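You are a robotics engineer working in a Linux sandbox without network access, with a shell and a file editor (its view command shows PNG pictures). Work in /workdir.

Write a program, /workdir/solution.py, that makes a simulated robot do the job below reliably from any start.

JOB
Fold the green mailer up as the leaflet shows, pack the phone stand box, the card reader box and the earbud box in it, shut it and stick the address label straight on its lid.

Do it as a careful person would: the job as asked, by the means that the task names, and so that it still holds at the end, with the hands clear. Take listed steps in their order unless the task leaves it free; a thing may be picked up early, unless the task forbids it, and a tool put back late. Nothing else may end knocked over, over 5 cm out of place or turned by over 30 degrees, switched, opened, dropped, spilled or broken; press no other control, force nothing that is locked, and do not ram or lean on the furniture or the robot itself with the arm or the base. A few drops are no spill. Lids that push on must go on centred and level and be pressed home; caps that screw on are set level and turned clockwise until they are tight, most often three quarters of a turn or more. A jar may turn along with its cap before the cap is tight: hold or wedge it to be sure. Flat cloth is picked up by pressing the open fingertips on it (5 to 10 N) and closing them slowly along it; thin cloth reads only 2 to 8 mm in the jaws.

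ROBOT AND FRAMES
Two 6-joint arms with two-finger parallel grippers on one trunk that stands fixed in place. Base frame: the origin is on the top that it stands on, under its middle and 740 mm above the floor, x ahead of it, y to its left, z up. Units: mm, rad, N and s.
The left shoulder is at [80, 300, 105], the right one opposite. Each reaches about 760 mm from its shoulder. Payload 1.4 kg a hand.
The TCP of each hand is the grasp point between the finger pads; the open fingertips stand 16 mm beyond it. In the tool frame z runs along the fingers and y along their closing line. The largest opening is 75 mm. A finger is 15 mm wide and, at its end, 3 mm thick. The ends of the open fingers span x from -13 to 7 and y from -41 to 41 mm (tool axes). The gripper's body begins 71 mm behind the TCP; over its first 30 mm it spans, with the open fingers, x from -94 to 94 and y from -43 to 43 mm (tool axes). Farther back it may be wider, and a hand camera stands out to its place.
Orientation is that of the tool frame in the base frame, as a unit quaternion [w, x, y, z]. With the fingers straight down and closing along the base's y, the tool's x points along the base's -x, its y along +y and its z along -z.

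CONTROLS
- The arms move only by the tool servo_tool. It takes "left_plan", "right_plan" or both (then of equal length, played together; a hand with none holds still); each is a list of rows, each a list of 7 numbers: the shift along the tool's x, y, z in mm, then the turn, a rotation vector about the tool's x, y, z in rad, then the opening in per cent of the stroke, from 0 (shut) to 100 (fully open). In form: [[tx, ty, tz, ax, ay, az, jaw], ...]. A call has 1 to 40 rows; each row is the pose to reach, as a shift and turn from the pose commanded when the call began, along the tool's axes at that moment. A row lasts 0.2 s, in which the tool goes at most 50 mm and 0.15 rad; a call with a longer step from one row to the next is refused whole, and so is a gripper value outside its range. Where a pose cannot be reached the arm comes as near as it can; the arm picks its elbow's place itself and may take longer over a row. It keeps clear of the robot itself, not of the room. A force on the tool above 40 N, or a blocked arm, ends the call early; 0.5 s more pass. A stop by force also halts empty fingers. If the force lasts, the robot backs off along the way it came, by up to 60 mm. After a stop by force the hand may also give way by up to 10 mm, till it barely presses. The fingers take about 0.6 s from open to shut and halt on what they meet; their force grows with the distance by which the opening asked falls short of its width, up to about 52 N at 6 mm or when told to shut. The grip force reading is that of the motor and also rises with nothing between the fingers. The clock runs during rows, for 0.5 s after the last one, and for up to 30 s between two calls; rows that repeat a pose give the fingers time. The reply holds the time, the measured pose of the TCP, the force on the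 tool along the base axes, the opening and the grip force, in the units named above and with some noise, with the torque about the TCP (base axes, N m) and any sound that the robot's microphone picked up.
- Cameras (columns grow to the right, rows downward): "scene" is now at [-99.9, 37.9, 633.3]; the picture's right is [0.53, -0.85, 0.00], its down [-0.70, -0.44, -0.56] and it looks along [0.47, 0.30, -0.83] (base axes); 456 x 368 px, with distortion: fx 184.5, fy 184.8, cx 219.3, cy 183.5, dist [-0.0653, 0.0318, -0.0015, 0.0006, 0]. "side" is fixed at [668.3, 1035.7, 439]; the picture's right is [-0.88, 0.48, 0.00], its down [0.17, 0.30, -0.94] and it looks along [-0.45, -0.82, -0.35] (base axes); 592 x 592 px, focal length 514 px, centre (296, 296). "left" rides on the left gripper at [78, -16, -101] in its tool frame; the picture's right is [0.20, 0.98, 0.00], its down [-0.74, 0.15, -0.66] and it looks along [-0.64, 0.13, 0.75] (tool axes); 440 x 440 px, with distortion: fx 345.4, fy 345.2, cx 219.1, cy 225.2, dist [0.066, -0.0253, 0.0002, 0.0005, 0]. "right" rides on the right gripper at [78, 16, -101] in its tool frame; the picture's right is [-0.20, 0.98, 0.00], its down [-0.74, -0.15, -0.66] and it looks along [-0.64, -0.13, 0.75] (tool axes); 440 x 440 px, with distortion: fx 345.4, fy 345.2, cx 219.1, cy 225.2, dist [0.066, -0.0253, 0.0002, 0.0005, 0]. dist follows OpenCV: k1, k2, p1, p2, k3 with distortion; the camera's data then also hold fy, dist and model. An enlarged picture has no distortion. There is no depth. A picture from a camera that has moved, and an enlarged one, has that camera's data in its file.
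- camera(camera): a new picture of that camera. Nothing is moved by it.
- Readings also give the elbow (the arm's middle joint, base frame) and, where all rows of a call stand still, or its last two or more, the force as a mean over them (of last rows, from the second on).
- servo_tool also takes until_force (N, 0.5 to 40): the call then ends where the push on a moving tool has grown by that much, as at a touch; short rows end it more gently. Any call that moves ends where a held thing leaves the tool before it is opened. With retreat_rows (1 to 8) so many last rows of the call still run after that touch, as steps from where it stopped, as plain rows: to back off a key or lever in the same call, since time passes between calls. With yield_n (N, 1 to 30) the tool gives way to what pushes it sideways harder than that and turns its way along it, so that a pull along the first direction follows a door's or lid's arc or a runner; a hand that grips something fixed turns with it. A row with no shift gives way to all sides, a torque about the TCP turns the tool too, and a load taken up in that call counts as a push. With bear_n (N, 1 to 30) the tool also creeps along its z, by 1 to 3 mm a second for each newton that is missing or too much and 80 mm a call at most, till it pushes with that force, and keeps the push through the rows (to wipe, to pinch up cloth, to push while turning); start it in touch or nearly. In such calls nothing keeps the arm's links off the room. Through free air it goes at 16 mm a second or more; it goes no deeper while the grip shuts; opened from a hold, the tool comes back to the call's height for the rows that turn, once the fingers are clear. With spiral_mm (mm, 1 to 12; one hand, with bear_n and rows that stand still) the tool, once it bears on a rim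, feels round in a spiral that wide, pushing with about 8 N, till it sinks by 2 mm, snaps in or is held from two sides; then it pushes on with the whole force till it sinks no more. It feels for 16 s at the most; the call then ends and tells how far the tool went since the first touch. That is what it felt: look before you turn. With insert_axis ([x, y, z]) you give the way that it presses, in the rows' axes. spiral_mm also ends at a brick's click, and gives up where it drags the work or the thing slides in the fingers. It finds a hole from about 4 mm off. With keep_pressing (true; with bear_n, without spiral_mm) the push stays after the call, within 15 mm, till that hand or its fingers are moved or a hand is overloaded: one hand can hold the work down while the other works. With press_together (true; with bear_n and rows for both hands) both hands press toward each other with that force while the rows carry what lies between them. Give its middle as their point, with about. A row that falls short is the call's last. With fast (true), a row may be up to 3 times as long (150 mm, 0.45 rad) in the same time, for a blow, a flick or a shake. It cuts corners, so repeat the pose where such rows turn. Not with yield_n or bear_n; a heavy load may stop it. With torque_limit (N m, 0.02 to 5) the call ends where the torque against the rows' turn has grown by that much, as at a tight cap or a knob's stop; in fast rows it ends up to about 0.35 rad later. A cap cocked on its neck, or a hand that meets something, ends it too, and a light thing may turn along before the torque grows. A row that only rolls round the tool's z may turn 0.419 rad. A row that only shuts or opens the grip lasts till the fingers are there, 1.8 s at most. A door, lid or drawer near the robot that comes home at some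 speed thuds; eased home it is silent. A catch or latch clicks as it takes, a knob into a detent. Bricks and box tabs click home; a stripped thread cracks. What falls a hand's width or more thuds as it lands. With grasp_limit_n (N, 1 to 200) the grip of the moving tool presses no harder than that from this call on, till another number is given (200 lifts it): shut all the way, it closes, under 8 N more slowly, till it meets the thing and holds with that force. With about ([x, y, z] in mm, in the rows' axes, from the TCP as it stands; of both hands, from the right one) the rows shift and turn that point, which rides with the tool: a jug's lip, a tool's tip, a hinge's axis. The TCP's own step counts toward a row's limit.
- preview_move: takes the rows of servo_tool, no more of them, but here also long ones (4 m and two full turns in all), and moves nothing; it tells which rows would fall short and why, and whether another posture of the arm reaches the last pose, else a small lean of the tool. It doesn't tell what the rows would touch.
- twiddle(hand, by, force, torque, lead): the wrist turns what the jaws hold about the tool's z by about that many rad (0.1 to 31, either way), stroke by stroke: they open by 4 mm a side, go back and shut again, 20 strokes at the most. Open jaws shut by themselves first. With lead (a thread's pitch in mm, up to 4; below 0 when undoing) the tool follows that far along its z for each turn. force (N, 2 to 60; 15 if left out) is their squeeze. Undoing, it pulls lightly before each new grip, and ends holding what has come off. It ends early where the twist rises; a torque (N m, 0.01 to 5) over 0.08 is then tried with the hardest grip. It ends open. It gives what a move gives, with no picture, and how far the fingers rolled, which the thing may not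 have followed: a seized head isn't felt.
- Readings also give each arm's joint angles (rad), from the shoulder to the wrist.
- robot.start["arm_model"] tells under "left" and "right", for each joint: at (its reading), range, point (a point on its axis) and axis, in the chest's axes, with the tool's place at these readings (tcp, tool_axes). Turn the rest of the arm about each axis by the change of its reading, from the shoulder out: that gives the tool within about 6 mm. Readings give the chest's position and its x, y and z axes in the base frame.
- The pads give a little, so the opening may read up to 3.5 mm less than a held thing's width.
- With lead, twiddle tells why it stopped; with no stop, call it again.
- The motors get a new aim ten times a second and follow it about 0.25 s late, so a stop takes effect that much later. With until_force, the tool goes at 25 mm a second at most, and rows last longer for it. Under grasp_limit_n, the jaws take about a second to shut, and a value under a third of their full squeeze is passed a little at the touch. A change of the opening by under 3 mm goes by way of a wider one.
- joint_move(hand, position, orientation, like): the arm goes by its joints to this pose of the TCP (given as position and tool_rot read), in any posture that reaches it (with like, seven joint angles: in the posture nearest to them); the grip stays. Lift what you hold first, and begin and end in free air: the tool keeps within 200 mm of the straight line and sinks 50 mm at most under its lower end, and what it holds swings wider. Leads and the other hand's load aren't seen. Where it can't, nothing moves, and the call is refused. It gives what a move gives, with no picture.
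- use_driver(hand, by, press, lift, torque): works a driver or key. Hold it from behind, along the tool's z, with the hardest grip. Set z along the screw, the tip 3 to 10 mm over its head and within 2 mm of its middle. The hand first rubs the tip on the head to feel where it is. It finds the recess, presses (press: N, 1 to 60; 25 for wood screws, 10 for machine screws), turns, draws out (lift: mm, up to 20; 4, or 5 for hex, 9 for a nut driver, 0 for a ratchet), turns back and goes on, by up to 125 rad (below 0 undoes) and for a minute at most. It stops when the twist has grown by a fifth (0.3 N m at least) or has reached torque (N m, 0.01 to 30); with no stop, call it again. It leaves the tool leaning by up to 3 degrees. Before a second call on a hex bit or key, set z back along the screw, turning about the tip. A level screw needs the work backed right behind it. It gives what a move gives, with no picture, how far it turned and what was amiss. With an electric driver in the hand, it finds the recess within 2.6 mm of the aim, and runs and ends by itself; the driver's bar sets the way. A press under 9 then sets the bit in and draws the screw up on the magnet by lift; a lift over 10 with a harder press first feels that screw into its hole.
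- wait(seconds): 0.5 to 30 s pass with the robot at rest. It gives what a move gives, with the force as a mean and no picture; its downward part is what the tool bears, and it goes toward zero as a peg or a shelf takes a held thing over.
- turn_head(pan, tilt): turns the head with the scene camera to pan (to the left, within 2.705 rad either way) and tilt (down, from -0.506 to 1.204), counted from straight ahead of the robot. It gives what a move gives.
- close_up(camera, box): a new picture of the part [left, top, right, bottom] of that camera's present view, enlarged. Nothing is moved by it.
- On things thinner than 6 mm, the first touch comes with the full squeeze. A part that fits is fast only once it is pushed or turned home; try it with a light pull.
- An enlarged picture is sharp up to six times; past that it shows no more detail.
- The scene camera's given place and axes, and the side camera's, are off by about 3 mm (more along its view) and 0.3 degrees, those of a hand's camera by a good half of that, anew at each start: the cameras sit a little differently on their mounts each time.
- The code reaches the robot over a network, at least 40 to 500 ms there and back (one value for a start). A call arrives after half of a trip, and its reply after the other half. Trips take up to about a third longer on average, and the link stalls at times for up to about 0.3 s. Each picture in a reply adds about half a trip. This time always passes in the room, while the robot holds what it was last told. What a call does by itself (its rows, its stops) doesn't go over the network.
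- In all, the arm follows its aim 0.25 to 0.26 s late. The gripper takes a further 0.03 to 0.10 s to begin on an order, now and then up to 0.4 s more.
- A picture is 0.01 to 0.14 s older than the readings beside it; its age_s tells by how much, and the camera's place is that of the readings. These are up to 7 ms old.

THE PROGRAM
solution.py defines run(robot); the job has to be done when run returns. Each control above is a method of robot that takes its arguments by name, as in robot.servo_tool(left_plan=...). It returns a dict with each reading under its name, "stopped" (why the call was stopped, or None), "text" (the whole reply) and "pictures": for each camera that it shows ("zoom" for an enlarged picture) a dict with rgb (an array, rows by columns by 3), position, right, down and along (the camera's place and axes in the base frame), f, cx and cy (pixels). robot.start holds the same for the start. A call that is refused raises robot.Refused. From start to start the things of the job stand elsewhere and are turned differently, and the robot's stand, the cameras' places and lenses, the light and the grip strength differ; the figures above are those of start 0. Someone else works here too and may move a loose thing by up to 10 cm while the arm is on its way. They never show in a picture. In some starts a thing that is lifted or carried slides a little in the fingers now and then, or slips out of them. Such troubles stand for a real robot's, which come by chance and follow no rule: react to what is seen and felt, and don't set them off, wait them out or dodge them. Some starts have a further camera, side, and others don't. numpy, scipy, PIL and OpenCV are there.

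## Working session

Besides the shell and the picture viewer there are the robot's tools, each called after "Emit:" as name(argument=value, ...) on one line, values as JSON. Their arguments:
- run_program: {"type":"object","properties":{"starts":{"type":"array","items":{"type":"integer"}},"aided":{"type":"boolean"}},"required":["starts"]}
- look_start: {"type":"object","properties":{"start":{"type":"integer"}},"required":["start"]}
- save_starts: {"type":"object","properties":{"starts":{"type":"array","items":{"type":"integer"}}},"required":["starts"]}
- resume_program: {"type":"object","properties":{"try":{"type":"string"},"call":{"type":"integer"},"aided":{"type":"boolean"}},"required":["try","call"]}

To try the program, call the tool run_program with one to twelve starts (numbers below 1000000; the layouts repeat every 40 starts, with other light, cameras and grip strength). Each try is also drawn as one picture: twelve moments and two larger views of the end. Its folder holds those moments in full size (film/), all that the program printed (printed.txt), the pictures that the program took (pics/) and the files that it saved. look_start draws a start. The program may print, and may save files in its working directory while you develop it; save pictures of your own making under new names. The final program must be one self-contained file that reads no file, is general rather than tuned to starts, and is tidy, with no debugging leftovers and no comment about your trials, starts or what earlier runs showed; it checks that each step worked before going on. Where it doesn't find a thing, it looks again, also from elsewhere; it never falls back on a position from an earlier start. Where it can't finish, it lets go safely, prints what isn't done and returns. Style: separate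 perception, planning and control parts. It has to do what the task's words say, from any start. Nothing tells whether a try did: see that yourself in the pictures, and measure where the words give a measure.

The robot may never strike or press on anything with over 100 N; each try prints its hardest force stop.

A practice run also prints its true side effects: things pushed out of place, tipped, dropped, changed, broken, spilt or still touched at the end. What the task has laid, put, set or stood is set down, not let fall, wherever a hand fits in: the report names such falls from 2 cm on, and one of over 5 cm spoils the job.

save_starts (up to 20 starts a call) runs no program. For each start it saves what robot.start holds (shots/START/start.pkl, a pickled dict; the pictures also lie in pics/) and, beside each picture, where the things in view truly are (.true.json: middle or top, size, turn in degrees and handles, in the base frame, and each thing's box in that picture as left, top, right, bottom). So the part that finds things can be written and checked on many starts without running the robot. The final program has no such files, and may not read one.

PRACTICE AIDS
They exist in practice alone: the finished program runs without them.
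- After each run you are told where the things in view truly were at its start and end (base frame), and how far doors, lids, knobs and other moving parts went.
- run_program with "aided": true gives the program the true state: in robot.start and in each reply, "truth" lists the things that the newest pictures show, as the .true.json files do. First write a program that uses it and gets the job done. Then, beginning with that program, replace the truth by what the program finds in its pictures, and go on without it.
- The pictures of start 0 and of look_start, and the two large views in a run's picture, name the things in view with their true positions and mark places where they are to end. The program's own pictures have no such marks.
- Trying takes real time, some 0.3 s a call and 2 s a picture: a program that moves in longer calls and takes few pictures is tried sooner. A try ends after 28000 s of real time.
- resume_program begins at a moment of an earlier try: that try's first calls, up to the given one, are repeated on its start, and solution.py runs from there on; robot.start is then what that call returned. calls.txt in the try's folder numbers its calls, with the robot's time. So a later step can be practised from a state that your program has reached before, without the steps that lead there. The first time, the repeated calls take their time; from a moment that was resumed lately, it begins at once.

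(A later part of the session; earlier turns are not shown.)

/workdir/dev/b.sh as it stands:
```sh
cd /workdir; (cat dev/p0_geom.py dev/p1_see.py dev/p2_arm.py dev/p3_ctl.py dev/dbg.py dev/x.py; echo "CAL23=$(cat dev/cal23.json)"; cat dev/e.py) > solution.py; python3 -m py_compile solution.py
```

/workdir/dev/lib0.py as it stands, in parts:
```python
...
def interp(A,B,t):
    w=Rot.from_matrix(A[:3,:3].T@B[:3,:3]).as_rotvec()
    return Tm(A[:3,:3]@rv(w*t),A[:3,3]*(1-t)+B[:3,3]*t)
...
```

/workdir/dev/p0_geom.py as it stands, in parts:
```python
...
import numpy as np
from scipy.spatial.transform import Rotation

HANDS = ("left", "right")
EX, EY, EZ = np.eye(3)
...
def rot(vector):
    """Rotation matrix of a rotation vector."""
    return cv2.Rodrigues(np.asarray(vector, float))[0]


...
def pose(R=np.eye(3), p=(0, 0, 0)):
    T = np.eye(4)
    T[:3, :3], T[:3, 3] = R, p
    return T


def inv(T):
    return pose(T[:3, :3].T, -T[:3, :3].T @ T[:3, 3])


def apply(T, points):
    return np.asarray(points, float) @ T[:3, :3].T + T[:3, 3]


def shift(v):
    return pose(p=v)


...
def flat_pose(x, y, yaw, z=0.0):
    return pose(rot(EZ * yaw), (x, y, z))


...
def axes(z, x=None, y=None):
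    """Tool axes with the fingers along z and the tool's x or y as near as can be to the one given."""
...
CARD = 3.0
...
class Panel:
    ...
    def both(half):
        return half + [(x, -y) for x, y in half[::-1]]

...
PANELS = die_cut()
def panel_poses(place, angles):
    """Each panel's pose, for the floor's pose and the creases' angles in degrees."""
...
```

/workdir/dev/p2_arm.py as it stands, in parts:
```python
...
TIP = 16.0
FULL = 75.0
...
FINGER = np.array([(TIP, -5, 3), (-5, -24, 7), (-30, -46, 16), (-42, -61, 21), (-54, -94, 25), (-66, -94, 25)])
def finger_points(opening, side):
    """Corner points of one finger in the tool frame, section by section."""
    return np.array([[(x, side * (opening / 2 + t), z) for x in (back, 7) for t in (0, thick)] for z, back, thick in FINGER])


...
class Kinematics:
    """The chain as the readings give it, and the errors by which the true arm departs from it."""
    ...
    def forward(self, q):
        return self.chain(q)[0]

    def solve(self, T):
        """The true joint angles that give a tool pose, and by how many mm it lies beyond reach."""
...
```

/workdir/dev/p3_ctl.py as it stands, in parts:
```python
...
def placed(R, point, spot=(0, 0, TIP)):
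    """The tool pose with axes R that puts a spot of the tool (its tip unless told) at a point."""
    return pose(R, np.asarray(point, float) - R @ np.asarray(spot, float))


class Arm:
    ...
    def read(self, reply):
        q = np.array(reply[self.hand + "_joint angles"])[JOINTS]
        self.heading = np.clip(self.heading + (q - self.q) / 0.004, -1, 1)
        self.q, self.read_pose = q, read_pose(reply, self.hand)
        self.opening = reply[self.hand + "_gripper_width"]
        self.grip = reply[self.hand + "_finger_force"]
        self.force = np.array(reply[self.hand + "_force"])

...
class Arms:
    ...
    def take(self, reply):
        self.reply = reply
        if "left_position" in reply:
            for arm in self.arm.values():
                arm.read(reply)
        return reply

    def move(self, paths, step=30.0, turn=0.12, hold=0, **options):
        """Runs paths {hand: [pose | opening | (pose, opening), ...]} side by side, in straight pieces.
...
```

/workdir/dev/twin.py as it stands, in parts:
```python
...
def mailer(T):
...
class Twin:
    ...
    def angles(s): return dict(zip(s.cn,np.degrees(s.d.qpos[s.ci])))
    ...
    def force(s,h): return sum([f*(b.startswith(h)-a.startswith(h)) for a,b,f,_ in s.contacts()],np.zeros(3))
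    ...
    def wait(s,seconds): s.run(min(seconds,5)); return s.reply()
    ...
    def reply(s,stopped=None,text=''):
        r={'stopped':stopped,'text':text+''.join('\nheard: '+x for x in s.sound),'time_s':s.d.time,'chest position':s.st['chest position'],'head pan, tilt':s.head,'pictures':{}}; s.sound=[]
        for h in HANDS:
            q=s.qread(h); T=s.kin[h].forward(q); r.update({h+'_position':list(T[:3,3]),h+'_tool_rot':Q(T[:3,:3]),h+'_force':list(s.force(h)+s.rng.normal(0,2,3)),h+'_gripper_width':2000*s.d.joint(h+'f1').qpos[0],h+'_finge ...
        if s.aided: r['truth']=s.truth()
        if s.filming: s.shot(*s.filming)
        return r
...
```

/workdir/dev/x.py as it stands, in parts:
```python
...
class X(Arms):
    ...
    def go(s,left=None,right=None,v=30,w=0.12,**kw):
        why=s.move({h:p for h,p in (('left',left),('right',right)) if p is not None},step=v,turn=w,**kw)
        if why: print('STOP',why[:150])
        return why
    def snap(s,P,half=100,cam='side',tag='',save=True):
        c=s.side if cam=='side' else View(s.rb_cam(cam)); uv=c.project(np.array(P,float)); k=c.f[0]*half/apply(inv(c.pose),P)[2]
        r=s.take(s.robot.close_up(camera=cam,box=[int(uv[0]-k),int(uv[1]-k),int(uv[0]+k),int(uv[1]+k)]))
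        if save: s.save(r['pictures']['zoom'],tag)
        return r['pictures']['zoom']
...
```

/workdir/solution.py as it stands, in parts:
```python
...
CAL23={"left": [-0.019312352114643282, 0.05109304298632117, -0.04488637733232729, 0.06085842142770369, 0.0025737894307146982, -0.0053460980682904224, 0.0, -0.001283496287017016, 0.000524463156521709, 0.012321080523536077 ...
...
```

View /workdir/m.png

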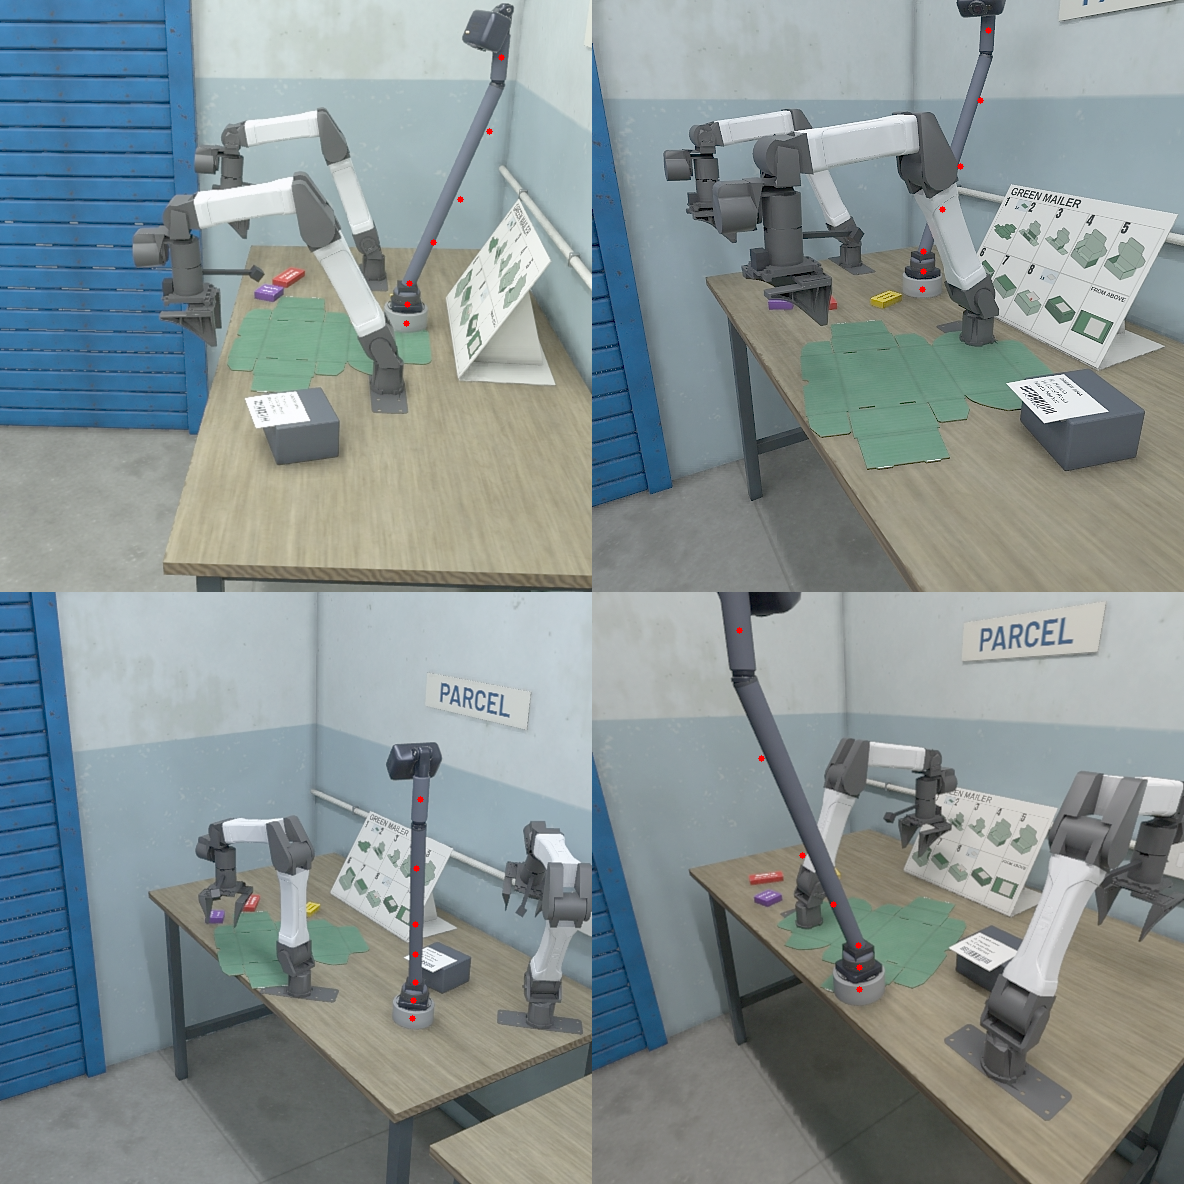

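```bash
cd /workdir/dev; cat > p4_plan.py <<'E'


# ----------------------------------------------------------------------------
# Planning, part 1: what is in the way. Things are prisms, the robot is balls.
# ----------------------------------------------------------------------------

FAN = np.array([np.cos(np.arange(16) * np.pi / 8), np.sin(np.arange(16) * np.pi / 8)], np.float32)
FAR = 25.0  # clearances are not told apart beyond this


class Solid:
    """A convex outline drawn out along the z of a pose."""

    def __init__(self, T, outline, low, high):
        self.pose, self.outline, self.low, self.high = T, np.asarray(outline, float), low, high
        self.back = inv(T).astype(np.float32)
        self.extents = (self.outline @ FAN).max(0).astype(np.float32)
        self.middle = apply(T, [*self.outline.mean(0), (low + high) / 2])
        self.radius = np.hypot(np.linalg.norm(self.outline - self.outline.mean(0), axis=1).max(), (high - low) / 2)

    @property
    def corners(self):
        return apply(self.pose, [(*xy, z) for xy in self.outline for z in (self.low, self.high)])

    def clearance(self, centres, radii):
        """Which balls come near, and how near."""
        rise = np.abs(centres @ self.back[2, :3] + (self.back[2, 3] - (self.low + self.high) / 2)) - (self.high - self.low) / 2
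        near = np.flatnonzero(rise - radii < FAR)
        rise = rise[near]
        aside = ((centres[near] @ self.back[:2, :3].T + self.back[:2, 3]) @ FAN - self.extents).max(1)
        return near, np.where((rise > 0) & (aside > 0), np.hypot(rise, aside), np.maximum(rise, aside)) - radii[near]


def rectangle(length, width):
    return np.array([(1, 1), (-1, 1), (-1, -1), (1, -1)]) * [length / 2, width / 2]


def card_solids(place, angles):
    return {name: Solid(T, PANELS[name].outline, 0, CARD) for name, T in panel_poses(place, angles).items()}


def hand_balls():
    """Rows of x, y, z in the tool frame with the jaws shut, radius, and the side of the finger that carries the ball."""
    balls = []
    for side in (1, -1):
        corners = finger_points(0, side).reshape(len(FINGER), 4, 3)
        for z in (TIP, 8, 0, -8, -16, -24, -33, -42, -51):
            section = np.array([[np.interp(-z, -FINGER[:, 0], corners[:, i, k]) for k in range(3)] for i in range(4)])
            points = section if z > -10 else [*section, section[[0, 2]].mean(0), section[[1, 3]].mean(0)]
            balls += [(*p, 0, side) for p in points]
        balls += [(x, side * 13, -58, 14, side) for x in (-82, -57, -31, -5)]
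    balls += [(x, y, -68, 14, 0) for x in (-85, -57, -31, -5) for y in (-31, 0, 31)]
    balls += [(-44, 0, z, 34, 0) for z in (-100, -130, -160)] + [(-82, 0, -88, 22, 0)]
    return np.array(balls, float)


HAND = hand_balls()
ARM_RADII = np.array([20, 7, 7, 35, 35, 32, 36, 34, 34, 34, 34, 38, 46, 38, 38, 38, 40])
TIP_RANGE = np.r_[TIP - HAND[:, 2], np.full(len(ARM_RADII), 120.0)]
# Balls are blown up the more, the farther they are from the fingertips, for the doubt in their place.
RADII = (np.r_[HAND[:, 3], ARM_RADII] + np.clip(TIP_RANGE / 25, 0, 4)).astype(np.float32)
IS_TIP = TIP_RANGE < 10
IS_FINGER = np.r_[HAND[:, 4] != 0, np.zeros(len(ARM_RADII), bool)] & (TIP_RANGE < 62)
COARSE = np.flatnonzero((RADII > 6) | (TIP_RANGE == 0) | (TIP_RANGE == 24) | (TIP_RANGE == 49))
POLE = np.array([(0, 0, 20, 48), (0, 0, 65, 38)] + [(-155 * t, 0, 100 + 430 * t, 24) for t in np.linspace(0, 1, 16)]
                + [(-160, 0, 570, 25), (-150, 0, 630, 75)], float)


def arm_balls(kin, q, opening):
    """Centres of the balls of hand and arm, for true joint angles."""
    T, places, turns = kin.chain(q)
    local = HAND[:, :3] + np.outer(HAND[:, 4], EY) * opening / 2
    camera = np.array([84, -17 * kin.side, -108])
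    local = np.vstack([local, camera, [(45, -11 * kin.side, -109), (12, -6 * kin.side, -110)]])
    hand = local @ np.swapaxes(T[..., :3, :3], -1, -2) + T[..., None, :3, 3]
    shoulder, elbow, wrist, centre = (places[..., i, :] for i in range(1, 5))
    under = -kin.side * turns[..., 4, :]
    fore = (wrist - elbow) / np.hypot(kin.FORE, kin.CRANK)
    crank = elbow + 58 * np.cross(fore, turns[..., 2, :]) + 25 * fore
    links = [centre - 55 * under, centre - 85 * under, (wrist + centre) / 2 - 35 * under, wrist]
    links += [wrist + (crank - wrist) * t for t in (0.2, 0.4, 0.6, 0.8, 1.0)] + [elbow]
    links += [elbow + (shoulder - elbow) * t for t in (0.25, 0.5, 0.75, 1.0)]
    return np.concatenate([hand, np.stack(links, -2)], -2).astype(np.float32)


def coarse(centres):
    """Rows of centre and radius that stand for an arm, in one pose or many, as an obstacle."""
    centres = centres[..., COARSE, :]
    return np.c_[centres.reshape(-1, 3), np.broadcast_to(np.maximum(RADII[COARSE], 10), centres.shape[:-1]).ravel()]


def clearance(centres, solids, balls=(), touch=(), grip=()):
    """The least clearance of each of some arm poses from the table, solids and balls.

    The fingertips may touch what is named in `touch`, the whole fingers what is named in `grip`."""
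    count = len(centres)
    flat, radii = centres.reshape(-1, 3), np.tile(RADII, count)
    least = np.minimum(flat[:, 2] - radii, FAR)
    if "table" in touch:
        least[np.tile(IS_TIP, count)] = FAR
    low, high = flat.min(0) - 60, flat.max(0) + 60
    for name, solid in solids.items():
        if np.linalg.norm(np.clip(solid.middle, low, high) - solid.middle) < solid.radius:
            near, free = solid.clearance(flat, radii)
            if name in touch or name in grip:
                free[(IS_FINGER if name in grip else IS_TIP)[near % len(RADII)]] = FAR
            least[near] = np.minimum(least[near], free)
    least = least.reshape(count, -1).min(1)
    balls = np.vstack([POLE, *balls]).astype(np.float32)
    balls = balls[np.linalg.norm(np.clip(balls[:, :3], low, high) - balls[:, :3], axis=1) < balls[:, 3]]
    some = np.flatnonzero(least > -FAR)
    if len(balls) and len(some):
        mine = centres[some][:, COARSE].reshape(-1, 3)
        square = (mine ** 2).sum(1)[:, None] + (balls[:, :3] ** 2).sum(1) - 2 * mine @ balls[:, :3].T
        free = (np.sqrt(np.maximum(square, 0)) - balls[:, 3]).min(1).reshape(len(some), -1) - np.maximum(RADII[COARSE], 10)
        least[some] = np.minimum(least[some], free.min(1))
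    return least


def own_clearance(kin, centres):
    """How far each hand pose keeps from its own arm's base and upper arm."""
    hand = centres[:, COARSE[COARSE < len(HAND) + 5]]
    column = np.concatenate([centres[:, -3:], np.broadcast_to(np.float32([*kin.base[:2], 30]), (len(centres), 1, 3))], 1)
    distance = np.linalg.norm(hand[:, :, None] - column[:, None], axis=-1).min(2)
    return (distance - RADII[COARSE[COARSE < len(HAND) + 5]]).min(1) - 48


# ----------------------------------------------------------------------------
# Planning, part 2: choosing tool poses and ways through free air
# ----------------------------------------------------------------------------

def tool_axes(bearing, dip, roll=0.0):
    """Tool axes for fingers that point along a bearing and dip under the level, all in degrees.

    With no roll the camera is uppermost and the jaws close levelly; at 90 they close in the upright plane."""
    a, b, c = (np.radians(v)[..., None] for v in np.broadcast_arrays(*map(np.float64, (bearing, dip, roll))))
    ahead = np.cos(a) * EX + np.sin(a) * EY
    z, up = np.cos(b) * ahead - np.sin(b) * EZ, np.sin(b) * ahead + np.cos(b) * EZ
    x = np.cos(c) * up + np.sin(c) * np.cross(z, up)
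    return np.stack([x, np.cross(z, x), z], -1).reshape(-1, 3, 3)


def grid(*values):
    return [v.ravel() for v in np.meshgrid(*values, indexing="ij")]


def all_axes(dips):
    """Tool axes spread evenly over all bearings and rolls."""
    bearings = [np.linspace(0, 360, max(1, int(26 * np.cos(np.radians(dip)))), endpoint=False) for dip in dips]
    return np.vstack([tool_axes(*grid(b, dip, np.arange(0, 360, 18))) for b, dip in zip(bearings, dips)])


ANY_AXES = all_axes((90, 77, 64, 51, 38, 25, 12))


def poses_at(axes_, point, spot):
    """The tool poses with these axes that put a spot of the tool at a point."""
    T = np.zeros((len(axes_), 4, 4))
    T[:, :3, :3], T[:, 3, 3] = axes_, 1
    T[:, :3, 3] = point - (axes_ @ np.asarray(spot, float)[..., None])[..., 0]
    return T


def tip_corners(opening, side):
    """Corners of one fingertip, or with side 0 of both."""
    return np.vstack([finger_points(opening, s)[0] for s in ((side,) if side else (1, -1))])


def touching(axes_, point, push, opening=0.0, side=0):
    """The tool poses in which a fingertip, pushing along a direction, just meets a face at a point."""
    corners = tip_corners(opening, side)
    lead = ((push @ axes_) @ (corners - corners.mean(0)).T).max(1)
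    return poses_at(axes_, point - lead[:, None] * push, corners.mean(0))


class Station:
    """One stop of a move: the tool poses to choose from, in the mailer's frame, and what holds there."""

    def __init__(self, poses, opening, angles, touch=(), grip=(), push=None, spot=(0, 0, TIP), bias=0.0, tag=None, keep=False):
        self.poses, self.opening, self.angles = poses, opening, angles
        self.touch, self.grip, self.push, self.spot, self.tag = touch, grip, push, np.array(spot, float), tag
        self.bias = np.broadcast_to(bias, len(poses))
        self.keep = keep  # the choice made at the station before holds here too
        self.pose = None

    def like(self, poses, **changes):
        other = Station(poses, self.opening, self.angles, self.touch, self.grip, None, self.spot, keep=True)
        other.__dict__.update(changes)
        return other


class Room:
    """The arms' models, the mailer's place and the other things, as a plan sees them."""

    def __init__(self, kins, place, things):
        self.kins, self.place, self.things = kins, place, things

    def solids(self, angles):
        return {**self.things, **card_solids(self.place, angles)}

    def rate(self, hand, station, which, balls=()):
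        """The cost of some of a station's poses, endless where they cannot be taken, and their joint angles."""
        kin, T = self.kins[hand], self.place @ station.poses[which]
        q, slack = kin.solve(T)[0], kin.slack(T)
        cost = np.full(len(T), np.inf)
        ok = np.flatnonzero((slack > 0.04) & (np.abs(q[:, 4] - np.pi / 2) < 1.35) & np.isfinite(station.bias[which]))
        if len(ok):
            centres = arm_balls(kin, q[ok], station.opening)
            free = np.minimum(clearance(centres, self.solids(station.angles), balls, station.touch, station.grip), own_clearance(kin, centres))
            cost[ok] = np.where(free > 0, 3 * np.exp(-np.maximum(free, 0) / 5), np.inf) + 2 * np.exp(-slack[ok] / 0.08) + station.bias[which][ok]
        return cost, q

    def chain(self, hand, stations, balls=(), turn=0.42):
        """Picks one pose at each station so that the tool turns little between them. Returns the cost."""
        trail, which, total, q = [], None, None, None
        for before, station in zip([None] + stations, stations):
            if before is None:
                which, origin = np.arange(len(station.poses)), None
                total, q = self.rate(hand, station, which, balls)
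            elif station.keep:
                cost, q_now = self.rate(hand, station, which, balls)
                origin, total, q = np.arange(len(which)), total + np.where(np.abs(q_now - q).max(1) < 1.2, cost, np.inf), q_now
            else:
                a, b = before.poses[which, :3, :3].reshape(-1, 9), station.poses[:, :3, :3].reshape(-1, 9)
                apart = np.sqrt(np.maximum(3 - a @ b.T, 0))
                which = np.flatnonzero(apart.min(0) < turn)
                cost, q_now = self.rate(hand, station, which, balls)
                which, cost, q_now = (v[np.isfinite(cost)] for v in (which, cost, q_now))
                apart = apart[:, which]
                jump = np.abs(q[:, None, 3:] - q_now[None, :, 3:]).max(2)
                ways = np.where((apart < turn) & (jump < 0.8), total[:, None] + 6 * apart ** 2 + 2 * jump ** 2, np.inf)
                origin, total, q = ways.argmin(0), ways.min(0) + cost, q_now
            best = np.argsort(total)[:250]
            best = best[np.isfinite(total[best])]
            if not len(best):
                self.stuck = len(trail)
                return np.inf
            which, total, q = which[best], total[best], q[best]
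            trail.append((which, None if origin is None else origin[best]))
        at = 0
        for station, (which, origin) in zip(stations[::-1], trail[::-1]):
            station.pose = station.poses[which[at]]
            at = None if origin is None else origin[at]
        return total[0] / len(stations)

    def sweep(self, hand, stations):
        """The balls that an arm passes through at its chosen poses."""
        kin = self.kins[hand]
        return np.vstack([coarse(arm_balls(kin, kin.solve(self.place @ s.pose)[0], s.opening)) for s in stations])


def route(kin, start, goal, opening, solids, balls, rng):
    """True joint angles to pass through from start to goal in free air, or None."""
    def free(q):
        centres = arm_balls(kin, q, opening)
        return np.minimum(clearance(centres, solids, balls), own_clearance(kin, centres))

    def raised(q):
        T = kin.forward(q)
        return [kin.solve(shift(up * EZ - back * T[:3, 2]) @ T)[0] for up, back in ((50, 0), (0, 50), (40, 60), (110, 0), (90, 70), (200, 0))]

    def clear(i, j):
        swing = np.abs(nodes[i] - nodes[j]) @ [450, 450, 400, 300, 220, 130]
        q = np.linspace(nodes[i], nodes[j], 2 + int(swing / 22))
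        wanted = np.full(len(q), 14.0)
        for end in (0, 1):
            wanted = np.minimum(wanted, at_ends[end] - 1.5 + np.abs(q - nodes[end]) @ [450, 450, 400, 300, 220, 130] / 25)
        return (free(q) >= wanted).all()

    nodes = np.array([start, goal])
    at_ends, verdicts = free(nodes), {}
    for extra in (0, 25, 80, 150):
        if extra:
            more = start + (goal - start) * rng.random((extra, 1)) + rng.normal(0, 1, (extra, 6)) * [.35, .35, .35, .5, .5, .6] - [0, .3, .1, 0, 0, 0]
            more = np.vstack([more, raised(start), raised(goal)]) if extra == 25 else more
            more = np.clip(more, kin.low + 0.12, kin.high - 0.12)
            more[:, 4] = np.clip(more[:, 4], 0.3, np.pi - 0.3)
            nodes = np.vstack([nodes, more[free(more) > 14]])
        length = np.linalg.norm((nodes[:, None] - nodes) * [2, 2, 2, 1, 1, 0.7], axis=2) + 0.15
        for _ in range(60):
            for (i, j), good in verdicts.items():
                if not good:
                    length[i, j] = length[j, i] = np.inf
            before = dijkstra(length, indices=0, return_predecessors=True)[1]
            if before[1] < 0:
                break
            way = [1]
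            while way[-1]:
                way.append(before[way[-1]])
            for edge in zip(way, way[1:]):
                if edge not in verdicts:
                    verdicts[edge] = clear(*edge)
                if not verdicts[edge]:
                    break
            else:
                return list(nodes[way[-2::-1]])
    return None
E
sed -i 's/^from scipy.spatial.transform import Rotation/from scipy.sparse.csgraph import dijkstra\nfrom scipy.spatial.transform import Rotation/' p0_geom.py; head -5 p0_geom.py
```

```text
import cv2
import numpy as np
from scipy.sparse.csgraph import dijkstra
from scipy.spatial.transform import Rotation
```

```bash
cd /workdir/dev; cat > p5_moves.py <<'E'


# ----------------------------------------------------------------------------
# Planning, part 3: the folds as stations in the mailer's frame
# ----------------------------------------------------------------------------

SIDES = {"+": 1, "-": -1}
SET = 0.58  # the share of a fold that stays when it is held for a while
OVERFOLD = 151.0
# The middle of the free edge that a flat flap is first lifted by, and its distance from the crease.
EDGES = {"front": (126.5, 0, 65.0), "inner+": (0, 240, 65.5), "inner-": (0, -240, 65.5),
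         "wing+": (-202, 149, 56.5), "wing-": (-202, -149, 56.5)}


def outward(name):
    """The way from a flat panel's crease to its free edge."""
    return np.cross(EZ, PANELS[name].axis)


def bearing_of(v):
    return np.degrees(np.arctan2(v[1], v[0]))


def face(name, angles, flat):
    """Where a flat place on a panel's outer face lies at these angles, and the way into the card there."""
    T = panel_poses(np.eye(4), angles)[name]
    return apply(T, (flat[0], flat[1], 0)), T[:3, 2]


def moved(poses, by):
    """The poses shifted by a vector, or each by its own."""
    poses = poses.copy()
    poses[:, :3, 3] += by
    return poses


def wall_at(angles, wall, angle):
    """The angles with a wall folded. Far over, the floor's corners bend its ears back."""
    back = -np.interp(angle, (118, 128, 149, 158), (0, 22, 45, 71))
    return {**angles, wall: angle, **{f"{wall} ear{tag}": min(back, angles.get(f"{wall} ear{tag}", 0)) for tag in SIDES}}


def side_at(angles, tag, outer, roll):
    """The angles with an outer wall raised and its inner wall rolled over by so much in all."""
    return {**angles, "outer" + tag: outer, "top" + tag: roll / 2, "inner" + tag: roll / 2}


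def poke(name, angles, flat, opening=0.0, side=0, short=0.0, axes_=ANY_AXES, **more):
    """A station at which a fingertip pushes on a panel's outer face, or stands short of it."""
    point, push = face(name, angles, flat)
    return Station(touching(axes_, point - short * push, push, opening, side), opening, angles, touch=(name,),
                   push=None if short else push, spot=tip_corners(opening, side).mean(0), **more)


def pinch(name, angles, along):
    """Lifts a flat flap a little: one fingertip holds the card by the crease, the other takes the edge up."""
    u, length = outward(name), EDGES[name][2]
    opening = length + 9.5
    inner = np.array([*EDGES[name][:2], 0]) + along * PANELS[name].axis - (length + 5) * u
    lean, flip = grid(np.radians([-24, -16, -8, 0, 8, 16, 24]), (1, -1))
    upright = np.array([rot(u * a) @ axes(-EZ, y=u * f) for a, f in zip(lean, flip)])
    flaps = (name, PANELS[name].parent, "outer" + name[-1])

    def at(roll, height, width, **more):
        turned = rot(PANELS[name].axis * np.radians(roll)) @ upright
        spots = np.c_[np.where(lean * flip > 0, -4, 6) * (lean != 0) + (lean == 0), -flip * width / 2, np.full(len(flip), TIP)]
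        return Station(poses_at(turned, inner + height * EZ, spots), width, angles, touch=("table", *flaps), **more)

    return [at(0, 50, opening, bias=12 * lean ** 2, tag="above"), at(0, 14, opening, keep=True, tag="near"),
            at(-2, CARD, opening, keep=True, tag="down")] + [at(roll, CARD, length + 4, keep=True, tag="lift") for roll in (6, 12, 17)]


def scoop(name, angles, along, side, shapes):
    """Slips the lower finger under a lifted edge and pushes the panel through some shapes."""
    u, edge = outward(name), np.array([*EDGES[name][:2], 0]) + along * PANELS[name].axis
    slant, dip = grid(np.arange(-70, 71, 10), (24, 30))
    low = tool_axes(bearing_of(-u) + slant, dip, 90 * side)
    contact = edge - 15 * u
    common = dict(opening=FULL, touch=("table",), spot=tip_corners(FULL, side).mean(0))

    def level(out, height, **more):
        return Station(touching(low, edge + out * u + height * EZ, -EZ, FULL, side), angles=angles, **common, **more)

    stations = [level(18, 45, bias=(slant / 70) ** 2 * 4 + (dip - 24) / 6, tag="above"), level(14, 6, keep=True, tag="near"),
                level(10, 1, keep=True, tag="down"), level(-12, 1.5, keep=True, grip=(name,), tag="under")]
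    for shape in shapes:
        shallow = face(name, shape, contact)[1][2] > 0.72
        stations.append(poke(name, shape, contact, FULL, side, axes_=low, keep=True, grip=(name,)) if shallow
                        else poke(name, shape, contact, FULL, side))
    return stations


def raise_front(angles, along, side):
    shapes = [wall_at(angles, "front", a) for a in (22, 40, 58, 76, 94, 110, 125, 138, OVERFOLD)]
    return scoop("front", angles, along, side, shapes)


def curl_side(angles, tag, side):
    shapes = [side_at(angles, tag, outer, 0.95 * outer) for outer in (10, 20, 30, 40, 50, 60, 70, 80)]
    return scoop("inner" + tag, angles, 0, side, shapes)


def raise_back(angles, tag, side, bend=24.0):
    """Takes the lid by a flat wing and folds the back wall over with it, the lid bending the other way."""
    name, s = "wing" + tag, SIDES[tag]
    u, edge = outward(name), np.array([*EDGES[name][:2], 0])
    slant = np.radians(np.arange(-40, 51, 10))
    flat = np.array([axes(np.sin(a) * EX - np.cos(a) * u, y=-side * EZ) for a in slant])
    hold = poses_at(flat, edge - 27 * u + EZ * CARD / 2, (0, 0, TIP))
    bent = {**angles, "back": 0, "lid": 0, name: bend}
    held = panel_poses(np.eye(4), bent)[name] @ hold
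    wide, tilted = 44.0, held[:, :3, :3]
    common = dict(touch=("table",), grip=(name,), keep=True)

    def level(out, height, **more):
        return Station(touching(tilted, edge + out * u + height * EZ, -EZ, wide, side), wide, angles, spot=tip_corners(wide, side).mean(0), **{**common, **more})

    stations = [level(18, 45, keep=False, bias=2 * slant ** 2, tag="above"), level(14, 6, tag="near"), level(10, 1, tag="down"), level(-12, 1.5, tag="under"),
                Station(held @ shift(-EY * side * (wide - CARD) / 2), wide, bent, **common), Station(held, CARD, bent, tag="grip", **common)]
    for back, lid in ((15, -5), (32, -13), (50, -24), (70, -35), (90, -44), (110, -51), (126, -56), (140, -60), (OVERFOLD, -62)):
        shape = {**wall_at(bent, "back", back), "lid": lid}
        T = panel_poses(np.eye(4), shape)
        stations.append(Station(T[name] @ hold, 0.0, shape, push=T["back"][:3, 2], spot=(0, 0, 4), **common))
    rest = {**shape, "back": SET * OVERFOLD, "lid": SET * lid, name: SET * bend, "back ear+": -27, "back ear-": -27}
    for share in (0.33, 0.67, 1):
        between = {key: value + (rest[key] - value) * share for key, value in shape.items()}
        T = panel_poses(np.eye(4), between)
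        stations.append(Station(T[name] @ hold, 0.0, between, push=T["back"][:3, 2], spot=(0, 0, 4), tag="back", **common))
    last = stations[-1]
    return stations + [last.like(last.poses, opening=24.0, tag="open"), last.like(last.poses @ shift(-55 * EZ), opening=24.0, tag="off")]


def fold_ear(angles, name, goal=140.0):
    flat = (93.5 * (1 if "front" in name else -1), 142 * SIDES[name[-1]])
    first = angles.get(name, 0)
    stations = [poke(name, angles, flat, short=14, tag="near")]
    return stations + [poke(name, {**angles, name: a}, flat) for a in np.linspace(first, goal, 2 + int((goal - first) / 22))]


def roll_side(angles, tag, side):
    """One fingertip rolls the inner wall over and down while the other comes to back the outer wall."""
    name, s = "inner" + tag, SIDES[tag]
    lean, x = grid(np.radians(np.arange(-32, 33, 8)), (-14, 0, 14))
    walls = (name, "top" + tag, "outer" + tag)
    first = angles.get("outer" + tag, 0), angles.get("top" + tag, 0) + angles.get(name, 0)

    def at(outer, roll, tilt, short=0.0, **more):
        shape = side_at(angles, tag, outer, roll)
        tilt = np.radians(tilt)
        across = s * np.cos(tilt) * EY - np.sin(tilt) * EZ
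        point, push = face(name, shape, (0, s * 222))
        back, back_push = face("outer" + tag, shape, (0, s * 150))
        opening = min(FULL, (back - point) @ back_push / (across @ back_push) + np.interp(roll, (60, 125, 180), (14, 3, 0)))
        turned = np.array([rot(across * s * a) @ axes(np.cross(across, s * EX), y=-side * across) for a in lean])
        corners = finger_points(opening, side)[0]
        poses = touching(turned, point - short * push, push, opening, side)
        return Station(moved(poses, np.outer(x, EX)), opening, shape, touch=walls, grip=walls if roll > 115 else (),
                       push=None if short else push, spot=corners.mean(0), **more)

    stations = [at(*first, 55, short=16, bias=4 * lean ** 2 + np.abs(x) / 14, tag="near")]
    for share, tilt in ((0, 55), (0.33, 48), (0.67, 40), (1, 32)):
        stations.append(at(first[0] + (88 - first[0]) * share, first[1] + (100 - first[1]) * share, tilt, keep=True))
    stations += [at(90, roll, tilt, keep=True) for roll, tilt in ((118, 22), (135, 14), (150, 8), (165, 3))]
    stations.append(at(90, 180, 0, keep=True, tag="squeeze"))
    last = stations[-1]
    return stations + [last.like(last.poses, opening=30.0, tag="open"), last.like(moved(last.poses, 70 * EZ), opening=30.0, tag="off")]


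HOLD_AXES = all_axes((90, 77, 64, 51, 40))[::2]


def hold_floor(places, shapes):
    """Presses the floor down with the shut fingers at one of some places, the first being liked best."""
    poses = np.vstack([touching(HOLD_AXES, np.array([x, y, CARD]), -EZ) for x, y in places])
    bias = 3 * (1 + poses[:, 2, 2]) + np.repeat(np.arange(len(places)), len(HOLD_AXES)) * 0.5
    down = [Station(poses, 0.0, shape, touch=("floor", "table"), bias=bias if i == 0 else 0.0, keep=i > 0, tag="down") for i, shape in enumerate(shapes[::-1])]
    return down + [down[-1].like(moved(poses, 14 * EZ), tag="near")]


class Plan:
    """Which hand works along which stations, and where the other holds the mailer."""

    def __init__(self, cost, hand, stations, holder=None):
        self.cost, self.hand, self.stations, self.holder = cost, hand, stations, holder


def other(hand):
    return HANDS[1 - HANDS.index(hand)]


def plan_move(room, variants, holds=None):
    """The best of some variants of a move, each a list of stations, with either hand; None if there is none.

    holds(stations) gives the stations of the hand that keeps the mailer still meanwhile."""
    found = []
    for hand in HANDS:
        for stations in variants():
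            cost = room.chain(hand, stations)
            if np.isfinite(cost):
                found.append(Plan(cost, hand, stations))
    best = None
    for plan in sorted(found, key=lambda p: p.cost)[:5]:
        if best is not None and plan.cost > best.cost - 0.5:
            break
        if holds is not None:
            plan.holder = holds(plan.stations)
            plan.cost += 0.5 * room.chain(other(plan.hand), plan.holder, [room.sweep(plan.hand, plan.stations)])
        if plan.cost < (np.inf if best is None else best.cost):
            best = plan
    return best


def shapes_of(stations):
    """A few of the shapes that the mailer goes through along some stations."""
    return [stations[i].angles for i in sorted({0, *np.linspace(len(stations) // 2, len(stations) - 1, 3).astype(int)})] + \
        [max((s.angles for s in stations), key=lambda angles: sum(angles.values()))]


def work_side(stations):
    """On which side of the mailer's middle line a move ends."""
    return 1 if apply(stations[-1].pose, (0, 0, TIP))[1] > 0 else -1


def plan_pinch(room, angles, name):
    return plan_move(room, lambda: [pinch(name, angles, along) for along in ((-50, 50) if name == "front" else (0,))])


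def plan_back(room, angles, tags=SIDES):
    def holds(stations):
        s = work_side(stations)
        return hold_floor([(22, 55 * s), (34, 55 * s), (25, 10 * s), (36, 10 * s), (36, -40 * s)], shapes_of(stations))
    return plan_move(room, lambda: [raise_back(angles, tag, side) for tag in tags for side in (1, -1)], holds)


def plan_front(room, angles):
    def holds(stations):
        s = work_side(stations)
        return hold_floor([(-18, 0), (-18, -35 * s), (-28, -35 * s), (-22, -70 * s)], shapes_of(stations))
    return plan_move(room, lambda: [raise_front(angles, along, side) for along in (-35, 35) for side in (1, -1)], holds)


def plan_ear(room, angles, name):
    s = SIDES[name[-1]]
    return plan_move(room, lambda: [fold_ear(angles, name)],
                     lambda stations: hold_floor([(0, 0), (0, -30 * s), (20, -30 * s), (0, -60 * s), (20, -60 * s)], shapes_of(stations)))


def plan_side(room, angles, tag, move):
    s = SIDES[tag]
    return plan_move(room, lambda: [move(angles, tag, side) for side in (1, -1)],
                     lambda stations: hold_floor([(0, 10 * s), (0, -20 * s), (15, -20 * s), (0, -45 * s), (15, -45 * s), (10, -70 * s)], shapes_of(stations)))
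E
cat > lib.py <<'E'
import sys,os; os.environ['OPENBLAS_NUM_THREADS']='1'; sys.path.insert(0,'/workdir/dev')
for _f in ('p0_geom','p1_see','p2_arm','p4_plan','p5_moves','dbg'): exec(compile(open(f'/workdir/dev/{_f}.py').read(),_f,'exec'))
ST=pickle.load(open('/workdir/shots/23/start.pkl','rb'))
KINS={h:Kinematics(ST['arm_model'][h],np.array(ST['chest position'])) for h in HANDS}
def seq():
    a={}
    yield 'pw+',lambda r:plan_pinch(r,a,'wing+')
    yield 'pw-',lambda r:plan_pinch(r,a,'wing-')
    a={'wing+':10,'wing-':10}
    yield 'back',lambda r:plan_back(r,a)
    a={'back':87,'lid':-35,'back ear+':-27,'back ear-':-27}
    yield 'pf',lambda r:plan_pinch(r,a,'front')
    a['front']=10
    yield 'front',lambda r:plan_front(r,a)
    a.update({'front':87,'front ear+':-27,'front ear-':-27})
    for t in '+-':
        for w in('back','front'):
            yield w[0]+'e'+t,lambda r:plan_ear(r,a,w+' ear'+t)
            a[w+' ear'+t]=81
    for t in '+-':
        yield 'pi'+t,lambda r:plan_pinch(r,a,'inner'+t)
        a['inner'+t]=10
        yield 'curl'+t,lambda r:plan_side(r,a,t,curl_side)
        a=side_at(a,t,46,44)
        yield 'roll'+t,lambda r:plan_side(r,a,t,roll_side)
        a=side_at(a,t,90,180)
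E
cat > t13.py <<'E'
from lib import *
for P in eval(sys.argv[1]):
    r=Room(KINS,flat_pose(P[0],P[1],np.radians(P[2])),{}); o=''; t0=time.time()
    for n,f in seq():
        if len(sys.argv)>2 and not any(n.startswith(k) for k in sys.argv[2:]): continue
        p=f(r); o+=' %s:%s'%(n,'%s%.1f'%(p.hand[0],p.cost) if p else '--')
    print(P,o,'%.0fs'%(time.time()-t0),flush=True)
E
python3 t13.py "[(280,0,0),(259,95,-4),(350,0,0)]"
```

```text
(280, 0, 0)  pw+:l0.1 pw-:r0.1 back:-- pf:l0.2 front:l2.2 be+:l1.1 fe+:l1.4 be-:r1.1 fe-:r1.4 pi+:l0.3 curl+:l0.7 roll+:-- pi-:r0.3 curl-:r0.7 roll-:-- 19s
(259, 95, -4)  pw+:-- pw-:-- back:-- pf:l0.2 front:r1.5 be+:l1.4 fe+:l1.3 be-:r1.3 fe-:r1.3 pi+:l0.3 curl+:l1.0 roll+:-- pi-:r0.3 curl-:r0.7 roll-:-- 14s
(350, 0, 0)  pw+:l0.1 pw-:r0.1 back:-- pf:l0.2 front:-- be+:l1.0 fe+:l1.6 be-:r1.0 fe-:r1.6 pi+:l0.3 curl+:l0.7 roll+:-- pi-:r0.3 curl-:r0.7 roll-:-- 12s
```

```bash
cd /workdir/dev; cat >> lib.py <<'E'
def why(r,hand,stations,idx=None,balls=()):
    """per station: number IK-feasible, best clearance and its culprit"""
    alive=None; o=''
    for i,s in enumerate(stations):
        K=r.kins[hand]; T=r.place@s.poses; q=K.solve(T)[0]; ik=(K.slack(T)>0.04)&(np.abs(q[:,4]-np.pi/2)<1.35)
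        C=arm_balls(K,q,s.opening); S=r.solids(s.angles); fr={'table':clearance(C,{},(),s.touch),'own':own_clearance(K,C)}
        for n in S: fr[n]=clearance(C+np.float32([0,0,1000]),{n:Solid(shift(EZ*1000)@S[n].pose,S[n].outline,S[n].low,S[n].high)},(),s.touch,s.grip)
        A=np.array(list(fr.values())); m=A.min(0)
        if not ik.any(): o+=f' [{i}:noIK]'; continue
        b=np.where(ik,m,-99).argmax(); o+=f' [{i}:{ik.sum()}/{(ik&(m>0)).sum()} {list(fr)[A[:,b].argmin()]} {m[b]:.0f}]'
    print(hand,o)
E
cat > t14.py <<'E'
from lib import *
r=Room(KINS,flat_pose(350,0,0),{})
for sd in(1,-1): why(r,'left',raise_back({'wing+':10},'+',sd))
a={'back':87,'lid':-35,'front':87,'front ear+':81,'back ear+':81}; a=side_at(a,'+',46,44)
r=Room(KINS,flat_pose(280,0,0),{})
for sd in(1,-1): why(r,'left',roll_side(a,'+',sd))
print([round(s.opening) for s in roll_side(a,'+',sd)])
E
python3 t14.py
```

```text
left  [0:7/0 own -12] [1:6/0 own -5] [2:6/0 own -3] [3:5/0 own -4] [4:5/1 own 9] [5:5/1 table 2] [6:6/2 own 14] [7:6/3 own 24] [8:7/7 table 25] [9:7/7 table 25] [10:6/6 table 25] [11:5/5 table 25] [12:4/4 table 25] [13:3/3 table 25] [14:2/2 wing+ 24] [15:4/4 table 25] [16:5/5 table 25] [17:6/6 table 25] [18:6/6 table 25] [19:4/4 table 25]
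left  [0:3/0 own -18] [1:1/0 table -25] [2:1/0 table -30] [3:1/0 table -29] [4:1/0 table -23] [5:1/0 table -37] [6:1/1 own 4] [7:2/1 tuck 9] [8:4/4 table 25] [9:4/4 table 25] [10:3/3 table 25] [11:3/3 table 25] [12:3/3 table 25] [13:3/3 table 25] [14:2/2 table 25] [15:3/3 table 25] [16:4/4 table 25] [17:4/4 table 25] [18:4/4 table 25] [19:2/2 table 25]
left  [0:noIK] [1:noIK] [2:noIK] [3:1/0 wing+ -35] [4:1/0 wing+ -30] [5:1/0 wing+ -29] [6:1/0 wing+ -27] [7:1/0 tuck -27] [8:1/0 lid -32] [9:1/0 lid -35] [10:1/0 lid -35] [11:1/0 wing+ -19]
left  [0:21/21 table 25] [1:22/22 inner+ 11] [2:24/23 inner+ 15] [3:26/18 inner+ 15] [4:27/16 front ear+ 3] [5:27/0 back ear+ -0] [6:27/0 back ear+ -1] [7:26/0 front ear+ -1] [8:26/0 front ear+ -2] [9:25/0 front ear+ -2] [10:25/4 back ear+ 3] [11:19/12 table 25]
[51, 51, 62, 68, 69, 58, 46, 35, 23, 10, 30, 30]
```

```bash
cd /workdir/dev; python3 - <<'E'
s=open('p5_moves.py').read()
s=s.replace('''    return {**angles, "outer" + tag: outer, "top" + tag: roll / 2, "inner" + tag: roll / 2}''','''    ears = {ear: max(angles.get(ear, 0), outer) for ear in ("front ear" + tag, "back ear" + tag)}
    return {**angles, **ears, "outer" + tag: outer, "top" + tag: roll / 2, "inner" + tag: roll / 2}''')
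s=s.replace('''walls = (name, "top" + tag, "outer" + tag)''','''walls = (name, "top" + tag, "outer" + tag, "front ear" + tag, "back ear" + tag)''')
open('p5_moves.py','w').write(s)
E
cat > t15.py <<'E'
from lib import *
names=sys.argv[1].split(',')
ys=range(-200,201,100); xs=range(200,451,50)
for yaw in eval(sys.argv[2]):
    print('yaw',yaw,' y=',list(ys))
    for x in xs:
        o='x%d '%x
        for y in ys:
            r=Room(KINS,flat_pose(x,y,np.radians(yaw)),{}); o+=' |'
            for n,f in seq():
                if n in names: p=f(r); o+=' %5s'%('%s%s%.1f'%(p.hand[0],'+' if work_side(p.stations)>0 else '-',p.cost) if p else '--')
        print(o,flush=True)
E
time python3 t15.py back "[0,30,60,90,135,180]"
```

```text
yaw 0  y= [-200, -100, 0, 100, 200]
x200  |    -- |    -- |    -- |    -- |    --
x250  |    -- |    -- |    -- |    -- |    --
x300  |    -- |    -- |    -- |    -- |    --
x350  |    -- |    -- |    -- |    -- |    --
x400  | l+0.8 |    -- |    -- |    -- | r-0.8
x450  |    -- |    -- |    -- |    -- |    --
yaw 30  y= [-200, -100, 0, 100, 200]
x200  |    -- |    -- |    -- |    -- |    --
x250  |    -- |    -- |    -- |    -- |    --
x300  |    -- |    -- |    -- |    -- |    --
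x350  |    -- |    -- |    -- |    -- |    --
x400  |    -- |    -- |    -- |    -- |    --
x450  |    -- |    -- |    -- |    -- |    --
yaw 60  y= [-200, -100, 0, 100, 200]
x200  |    -- |    -- |    -- |    -- |    --
x250  |    -- |    -- |    -- |    -- |    --
x300  |    -- |    -- |    -- |    -- |    --
x350  |    -- |    -- |    -- |    -- |    --
x400  |    -- |    -- |    -- |    -- |    --
x450  |    -- |    -- |    -- |    -- |    --
yaw 90  y= [-200, -100, 0, 100, 200]
x200  |    -- |    -- |    -- |    -- |    --
x250  |    -- |    -- |    -- |    -- |    --
x300  |    -- |    -- |    -- |    -- |    --
x350  |    -- |    -- |    -- |    -- |    --
x400  |    -- |    -- |    -- |    -- |    --
x450  |    -- |    -- |    -- |    -- |    --
yaw 135  y= [-200, -100, 0, 100, 200]
x200  |    -- |    -- |    -- |    -- |    --
x250  |    -- |    -- |    -- |    -- |    --
x300  |    -- |    -- |    -- | r+0.9 |    --
x350  |    -- |    -- |    -- | r+0.7 | r+0.6
x400  |    -- |    -- |    -- | r+0.7 | r+0.6
x450  |    -- |    -- | r+0.7 | r+0.6 | r+0.6
yaw 180  y= [-200, -100, 0, 100, 200]
x200  | l-0.6 |    -- |    -- |    -- | r+0.6
x250  | l-0.6 |    -- |    -- |    -- | r+0.6
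x300  | l-0.6 | l-0.6 |    -- | r+0.6 | r+0.6
x350  |    -- |    -- |    -- |    -- |    --
x400  |    -- |    -- |    -- |    -- |    --
x450  |    -- |    -- |    -- |    -- |    --
real	1m16.580s
user	0m33.451s
sys	0m43.082s
```

```bash
cd /workdir/dev; cat > t14.py <<'E'
from lib import *
for P in [(380,100,0),(380,0,0),(330,100,30),(330,200,0),(300,0,60)]:
  r=Room(KINS,flat_pose(P[0],P[1],np.radians(P[2])),{}); print(P)
  for h,t in (('right','-'),('left','+')):
    for sd in(1,-1):
        st=raise_back({'wing'+t:10},t,sd); K=KINS[h]
        S=np.array([K.slack(r.place@s.poses) for s in st]); b=S.min(0).argmax(); i=S[:,b].argmin()
        print(h,sd,'slant',b*10-40,'worst station',i,'slack %.2f'%S[i,b],K.solve(r.place@st[i].poses[b])[0], 'plan %.1f'%r.chain(h,st),getattr(r,'stuck',0))
E
python3 t14.py
```

```text
(380, 100, 0)
right 1 slant 50 worst station 1 slack 0.06 [ 1.86  0.27  3.   -1.05  2.69 -1.3 ] plan inf 1
right -1 slant 10 worst station 14 slack -0.06 [0.27 0.95 1.28 1.59 0.24 0.86] plan inf 11
left 1 slant 50 worst station 14 slack -0.07 [-0.15  0.61  1.34  1.6   1.    0.88] plan inf 0
left -1 slant 50 worst station 3 slack -0.49 [-3.08  0.53  2.98  0.89  2.14  1.07] plan inf 0
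(380, 0, 0)
right 1 slant 50 worst station 5 slack -0.13 [ 2.02  0.3   3.19 -1.    2.81 -1.01] plan inf 0
right -1 slant 20 worst station 14 slack -0.21 [0.03 0.87 1.32 1.74 0.52 0.69] plan inf 1
left 1 slant 20 worst station 14 slack -0.21 [0.03 0.87 1.32 1.74 0.52 0.69] plan inf 1
left -1 slant 50 worst station 5 slack -0.14 [ 2.02  0.3   3.19 -1.    2.81 -1.  ] plan inf 0
(330, 100, 30)
right 1 slant 30 worst station 2 slack -0.92 [-0.02 -0.16  2.97  0.28  0.36  2.98] plan inf 0
right -1 slant 50 worst station 14 slack -0.51 [0.43 1.22 0.24 2.05 0.97 0.94] plan inf 11
left 1 slant -20 worst station 14 slack -0.76 [-0.31  1.23  2.23  2.3   0.4  -1.03] plan inf 0
left -1 slant 40 worst station 0 slack 0.08 [2.4  0.41 2.27 1.45 2.54 0.8 ] plan inf 0
(330, 200, 0)
right 1 slant 40 worst station 1 slack 0.38 [ 1.9   0.35  2.68 -0.85  2.56 -1.33] plan inf 10
right -1 slant 30 worst station 17 slack -0.01 [ 0.89 -0.14  2.47 -0.15  1.14  2.07] plan inf 3
left 1 slant 50 worst station 19 slack -0.20 [-1.09 -0.03  1.94  1.74  0.92 -0.18] plan inf 0
left -1 slant 40 worst station 11 slack -0.95 [-0.64 -0.13  2.    1.75  0.93 -3.01] plan inf 0
(300, 0, 60)
right 1 slant 40 worst station 11 slack -1.05 [0.25 0.66 1.02 2.04 1.   3.11] plan inf 0
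right -1 slant 50 worst station 14 slack -0.87 [0.43 1.27 0.24 2.24 1.23 0.42] plan inf 0
left 1 slant 50 worst station 14 slack -0.93 [ 1.15 -0.83  2.66  0.63  1.72 -2.99] plan inf 0
left -1 slant 10 worst station 14 slack 0.03 [ 1.19 -1.15  3.02 -0.11  1.82  0.03] plan inf 0
```

```bash
cd /workdir; cat > dev/e.py <<'E'
def run(robot):
    c=X(robot,CAL23,23); c.snap([330,90,20],70,save=False); M=c.M(); Xa,Ya,Za=M[:3,:3].T
    p=lambda *a: apply(M,a)
    R=axes(-Za-0.6*Xa+0.6*Ya,x=-Xa+Za); e=(7,0,16)
    fw=lambda: c.tr['front wall']['now']
    def at(a,r=50,y=-25):
        a=np.radians(a); return placed(R,p(61.5+r*np.cos(a)+1.5*np.sin(a),y,1.5+r*np.sin(a)-1.5*np.cos(a)),e)
    c.go(right=[at(x) for x in np.linspace(65,112,6)],v=12); c.take(robot.wait(seconds=15)); print(fw())
    c.go(right=[at(x) for x in np.linspace(112,40,6)]+[at(40,85),at(70,100)],v=15); print('rest',fw())
    M=c.M(); Xa,Ya,Za=M[:3,:3].T
    R2=axes(-Za+0.35*Xa+0.4*Ya,x=Xa)
    def ins(a,r=48,y=-55):
        a=np.radians(a); return placed(R2,p(61.5+r*np.cos(a)-2*np.sin(a),y,1.5+r*np.sin(a)+2*np.cos(a)),(3,0,16))
    c.go(right=[ins(85,95),ins(85)])
    L=[]
    for a in (38,18,0):
        c.go(right=[ins(x) for x in np.linspace(85,a,6)],v=12); a0=fw(); c.take(robot.wait(seconds=12)); a1=fw()
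        c.go(right=[ins(x) for x in np.linspace(a,85,6)],v=12); print('pushed',a0,a1,'rest',fw())
    # stiffness data from the holder
    A=c['left']; T0=A.aim
    for d in [(0,0,0),(8,0,-2),(-8,0,-2),(0,8,-2),(0,-8,-2),(0,0,-5),(0,0,6),(0,0,10)]:
        c.go(left=shift(d)@T0,v=5,hold=1); L.append((A.kin.solve(A.sent)[0],A.q.copy(),A.force.copy(),np.array(c.reply['left_moment'])))
    pickle.dump(L,open('stiff.pkl','wb'))
E
sed -i 's/cat dev\/p0_geom.py dev\/p1_see.py dev\/p2_arm.py dev\/p3_ctl.py/cat dev\/p0_geom.py dev\/p1_see.py dev\/p2_arm.py dev\/p4_plan.py dev\/p5_moves.py dev\/p3_ctl.py/' dev/b.sh; sh dev/b.sh
```

```text
(no output)
```

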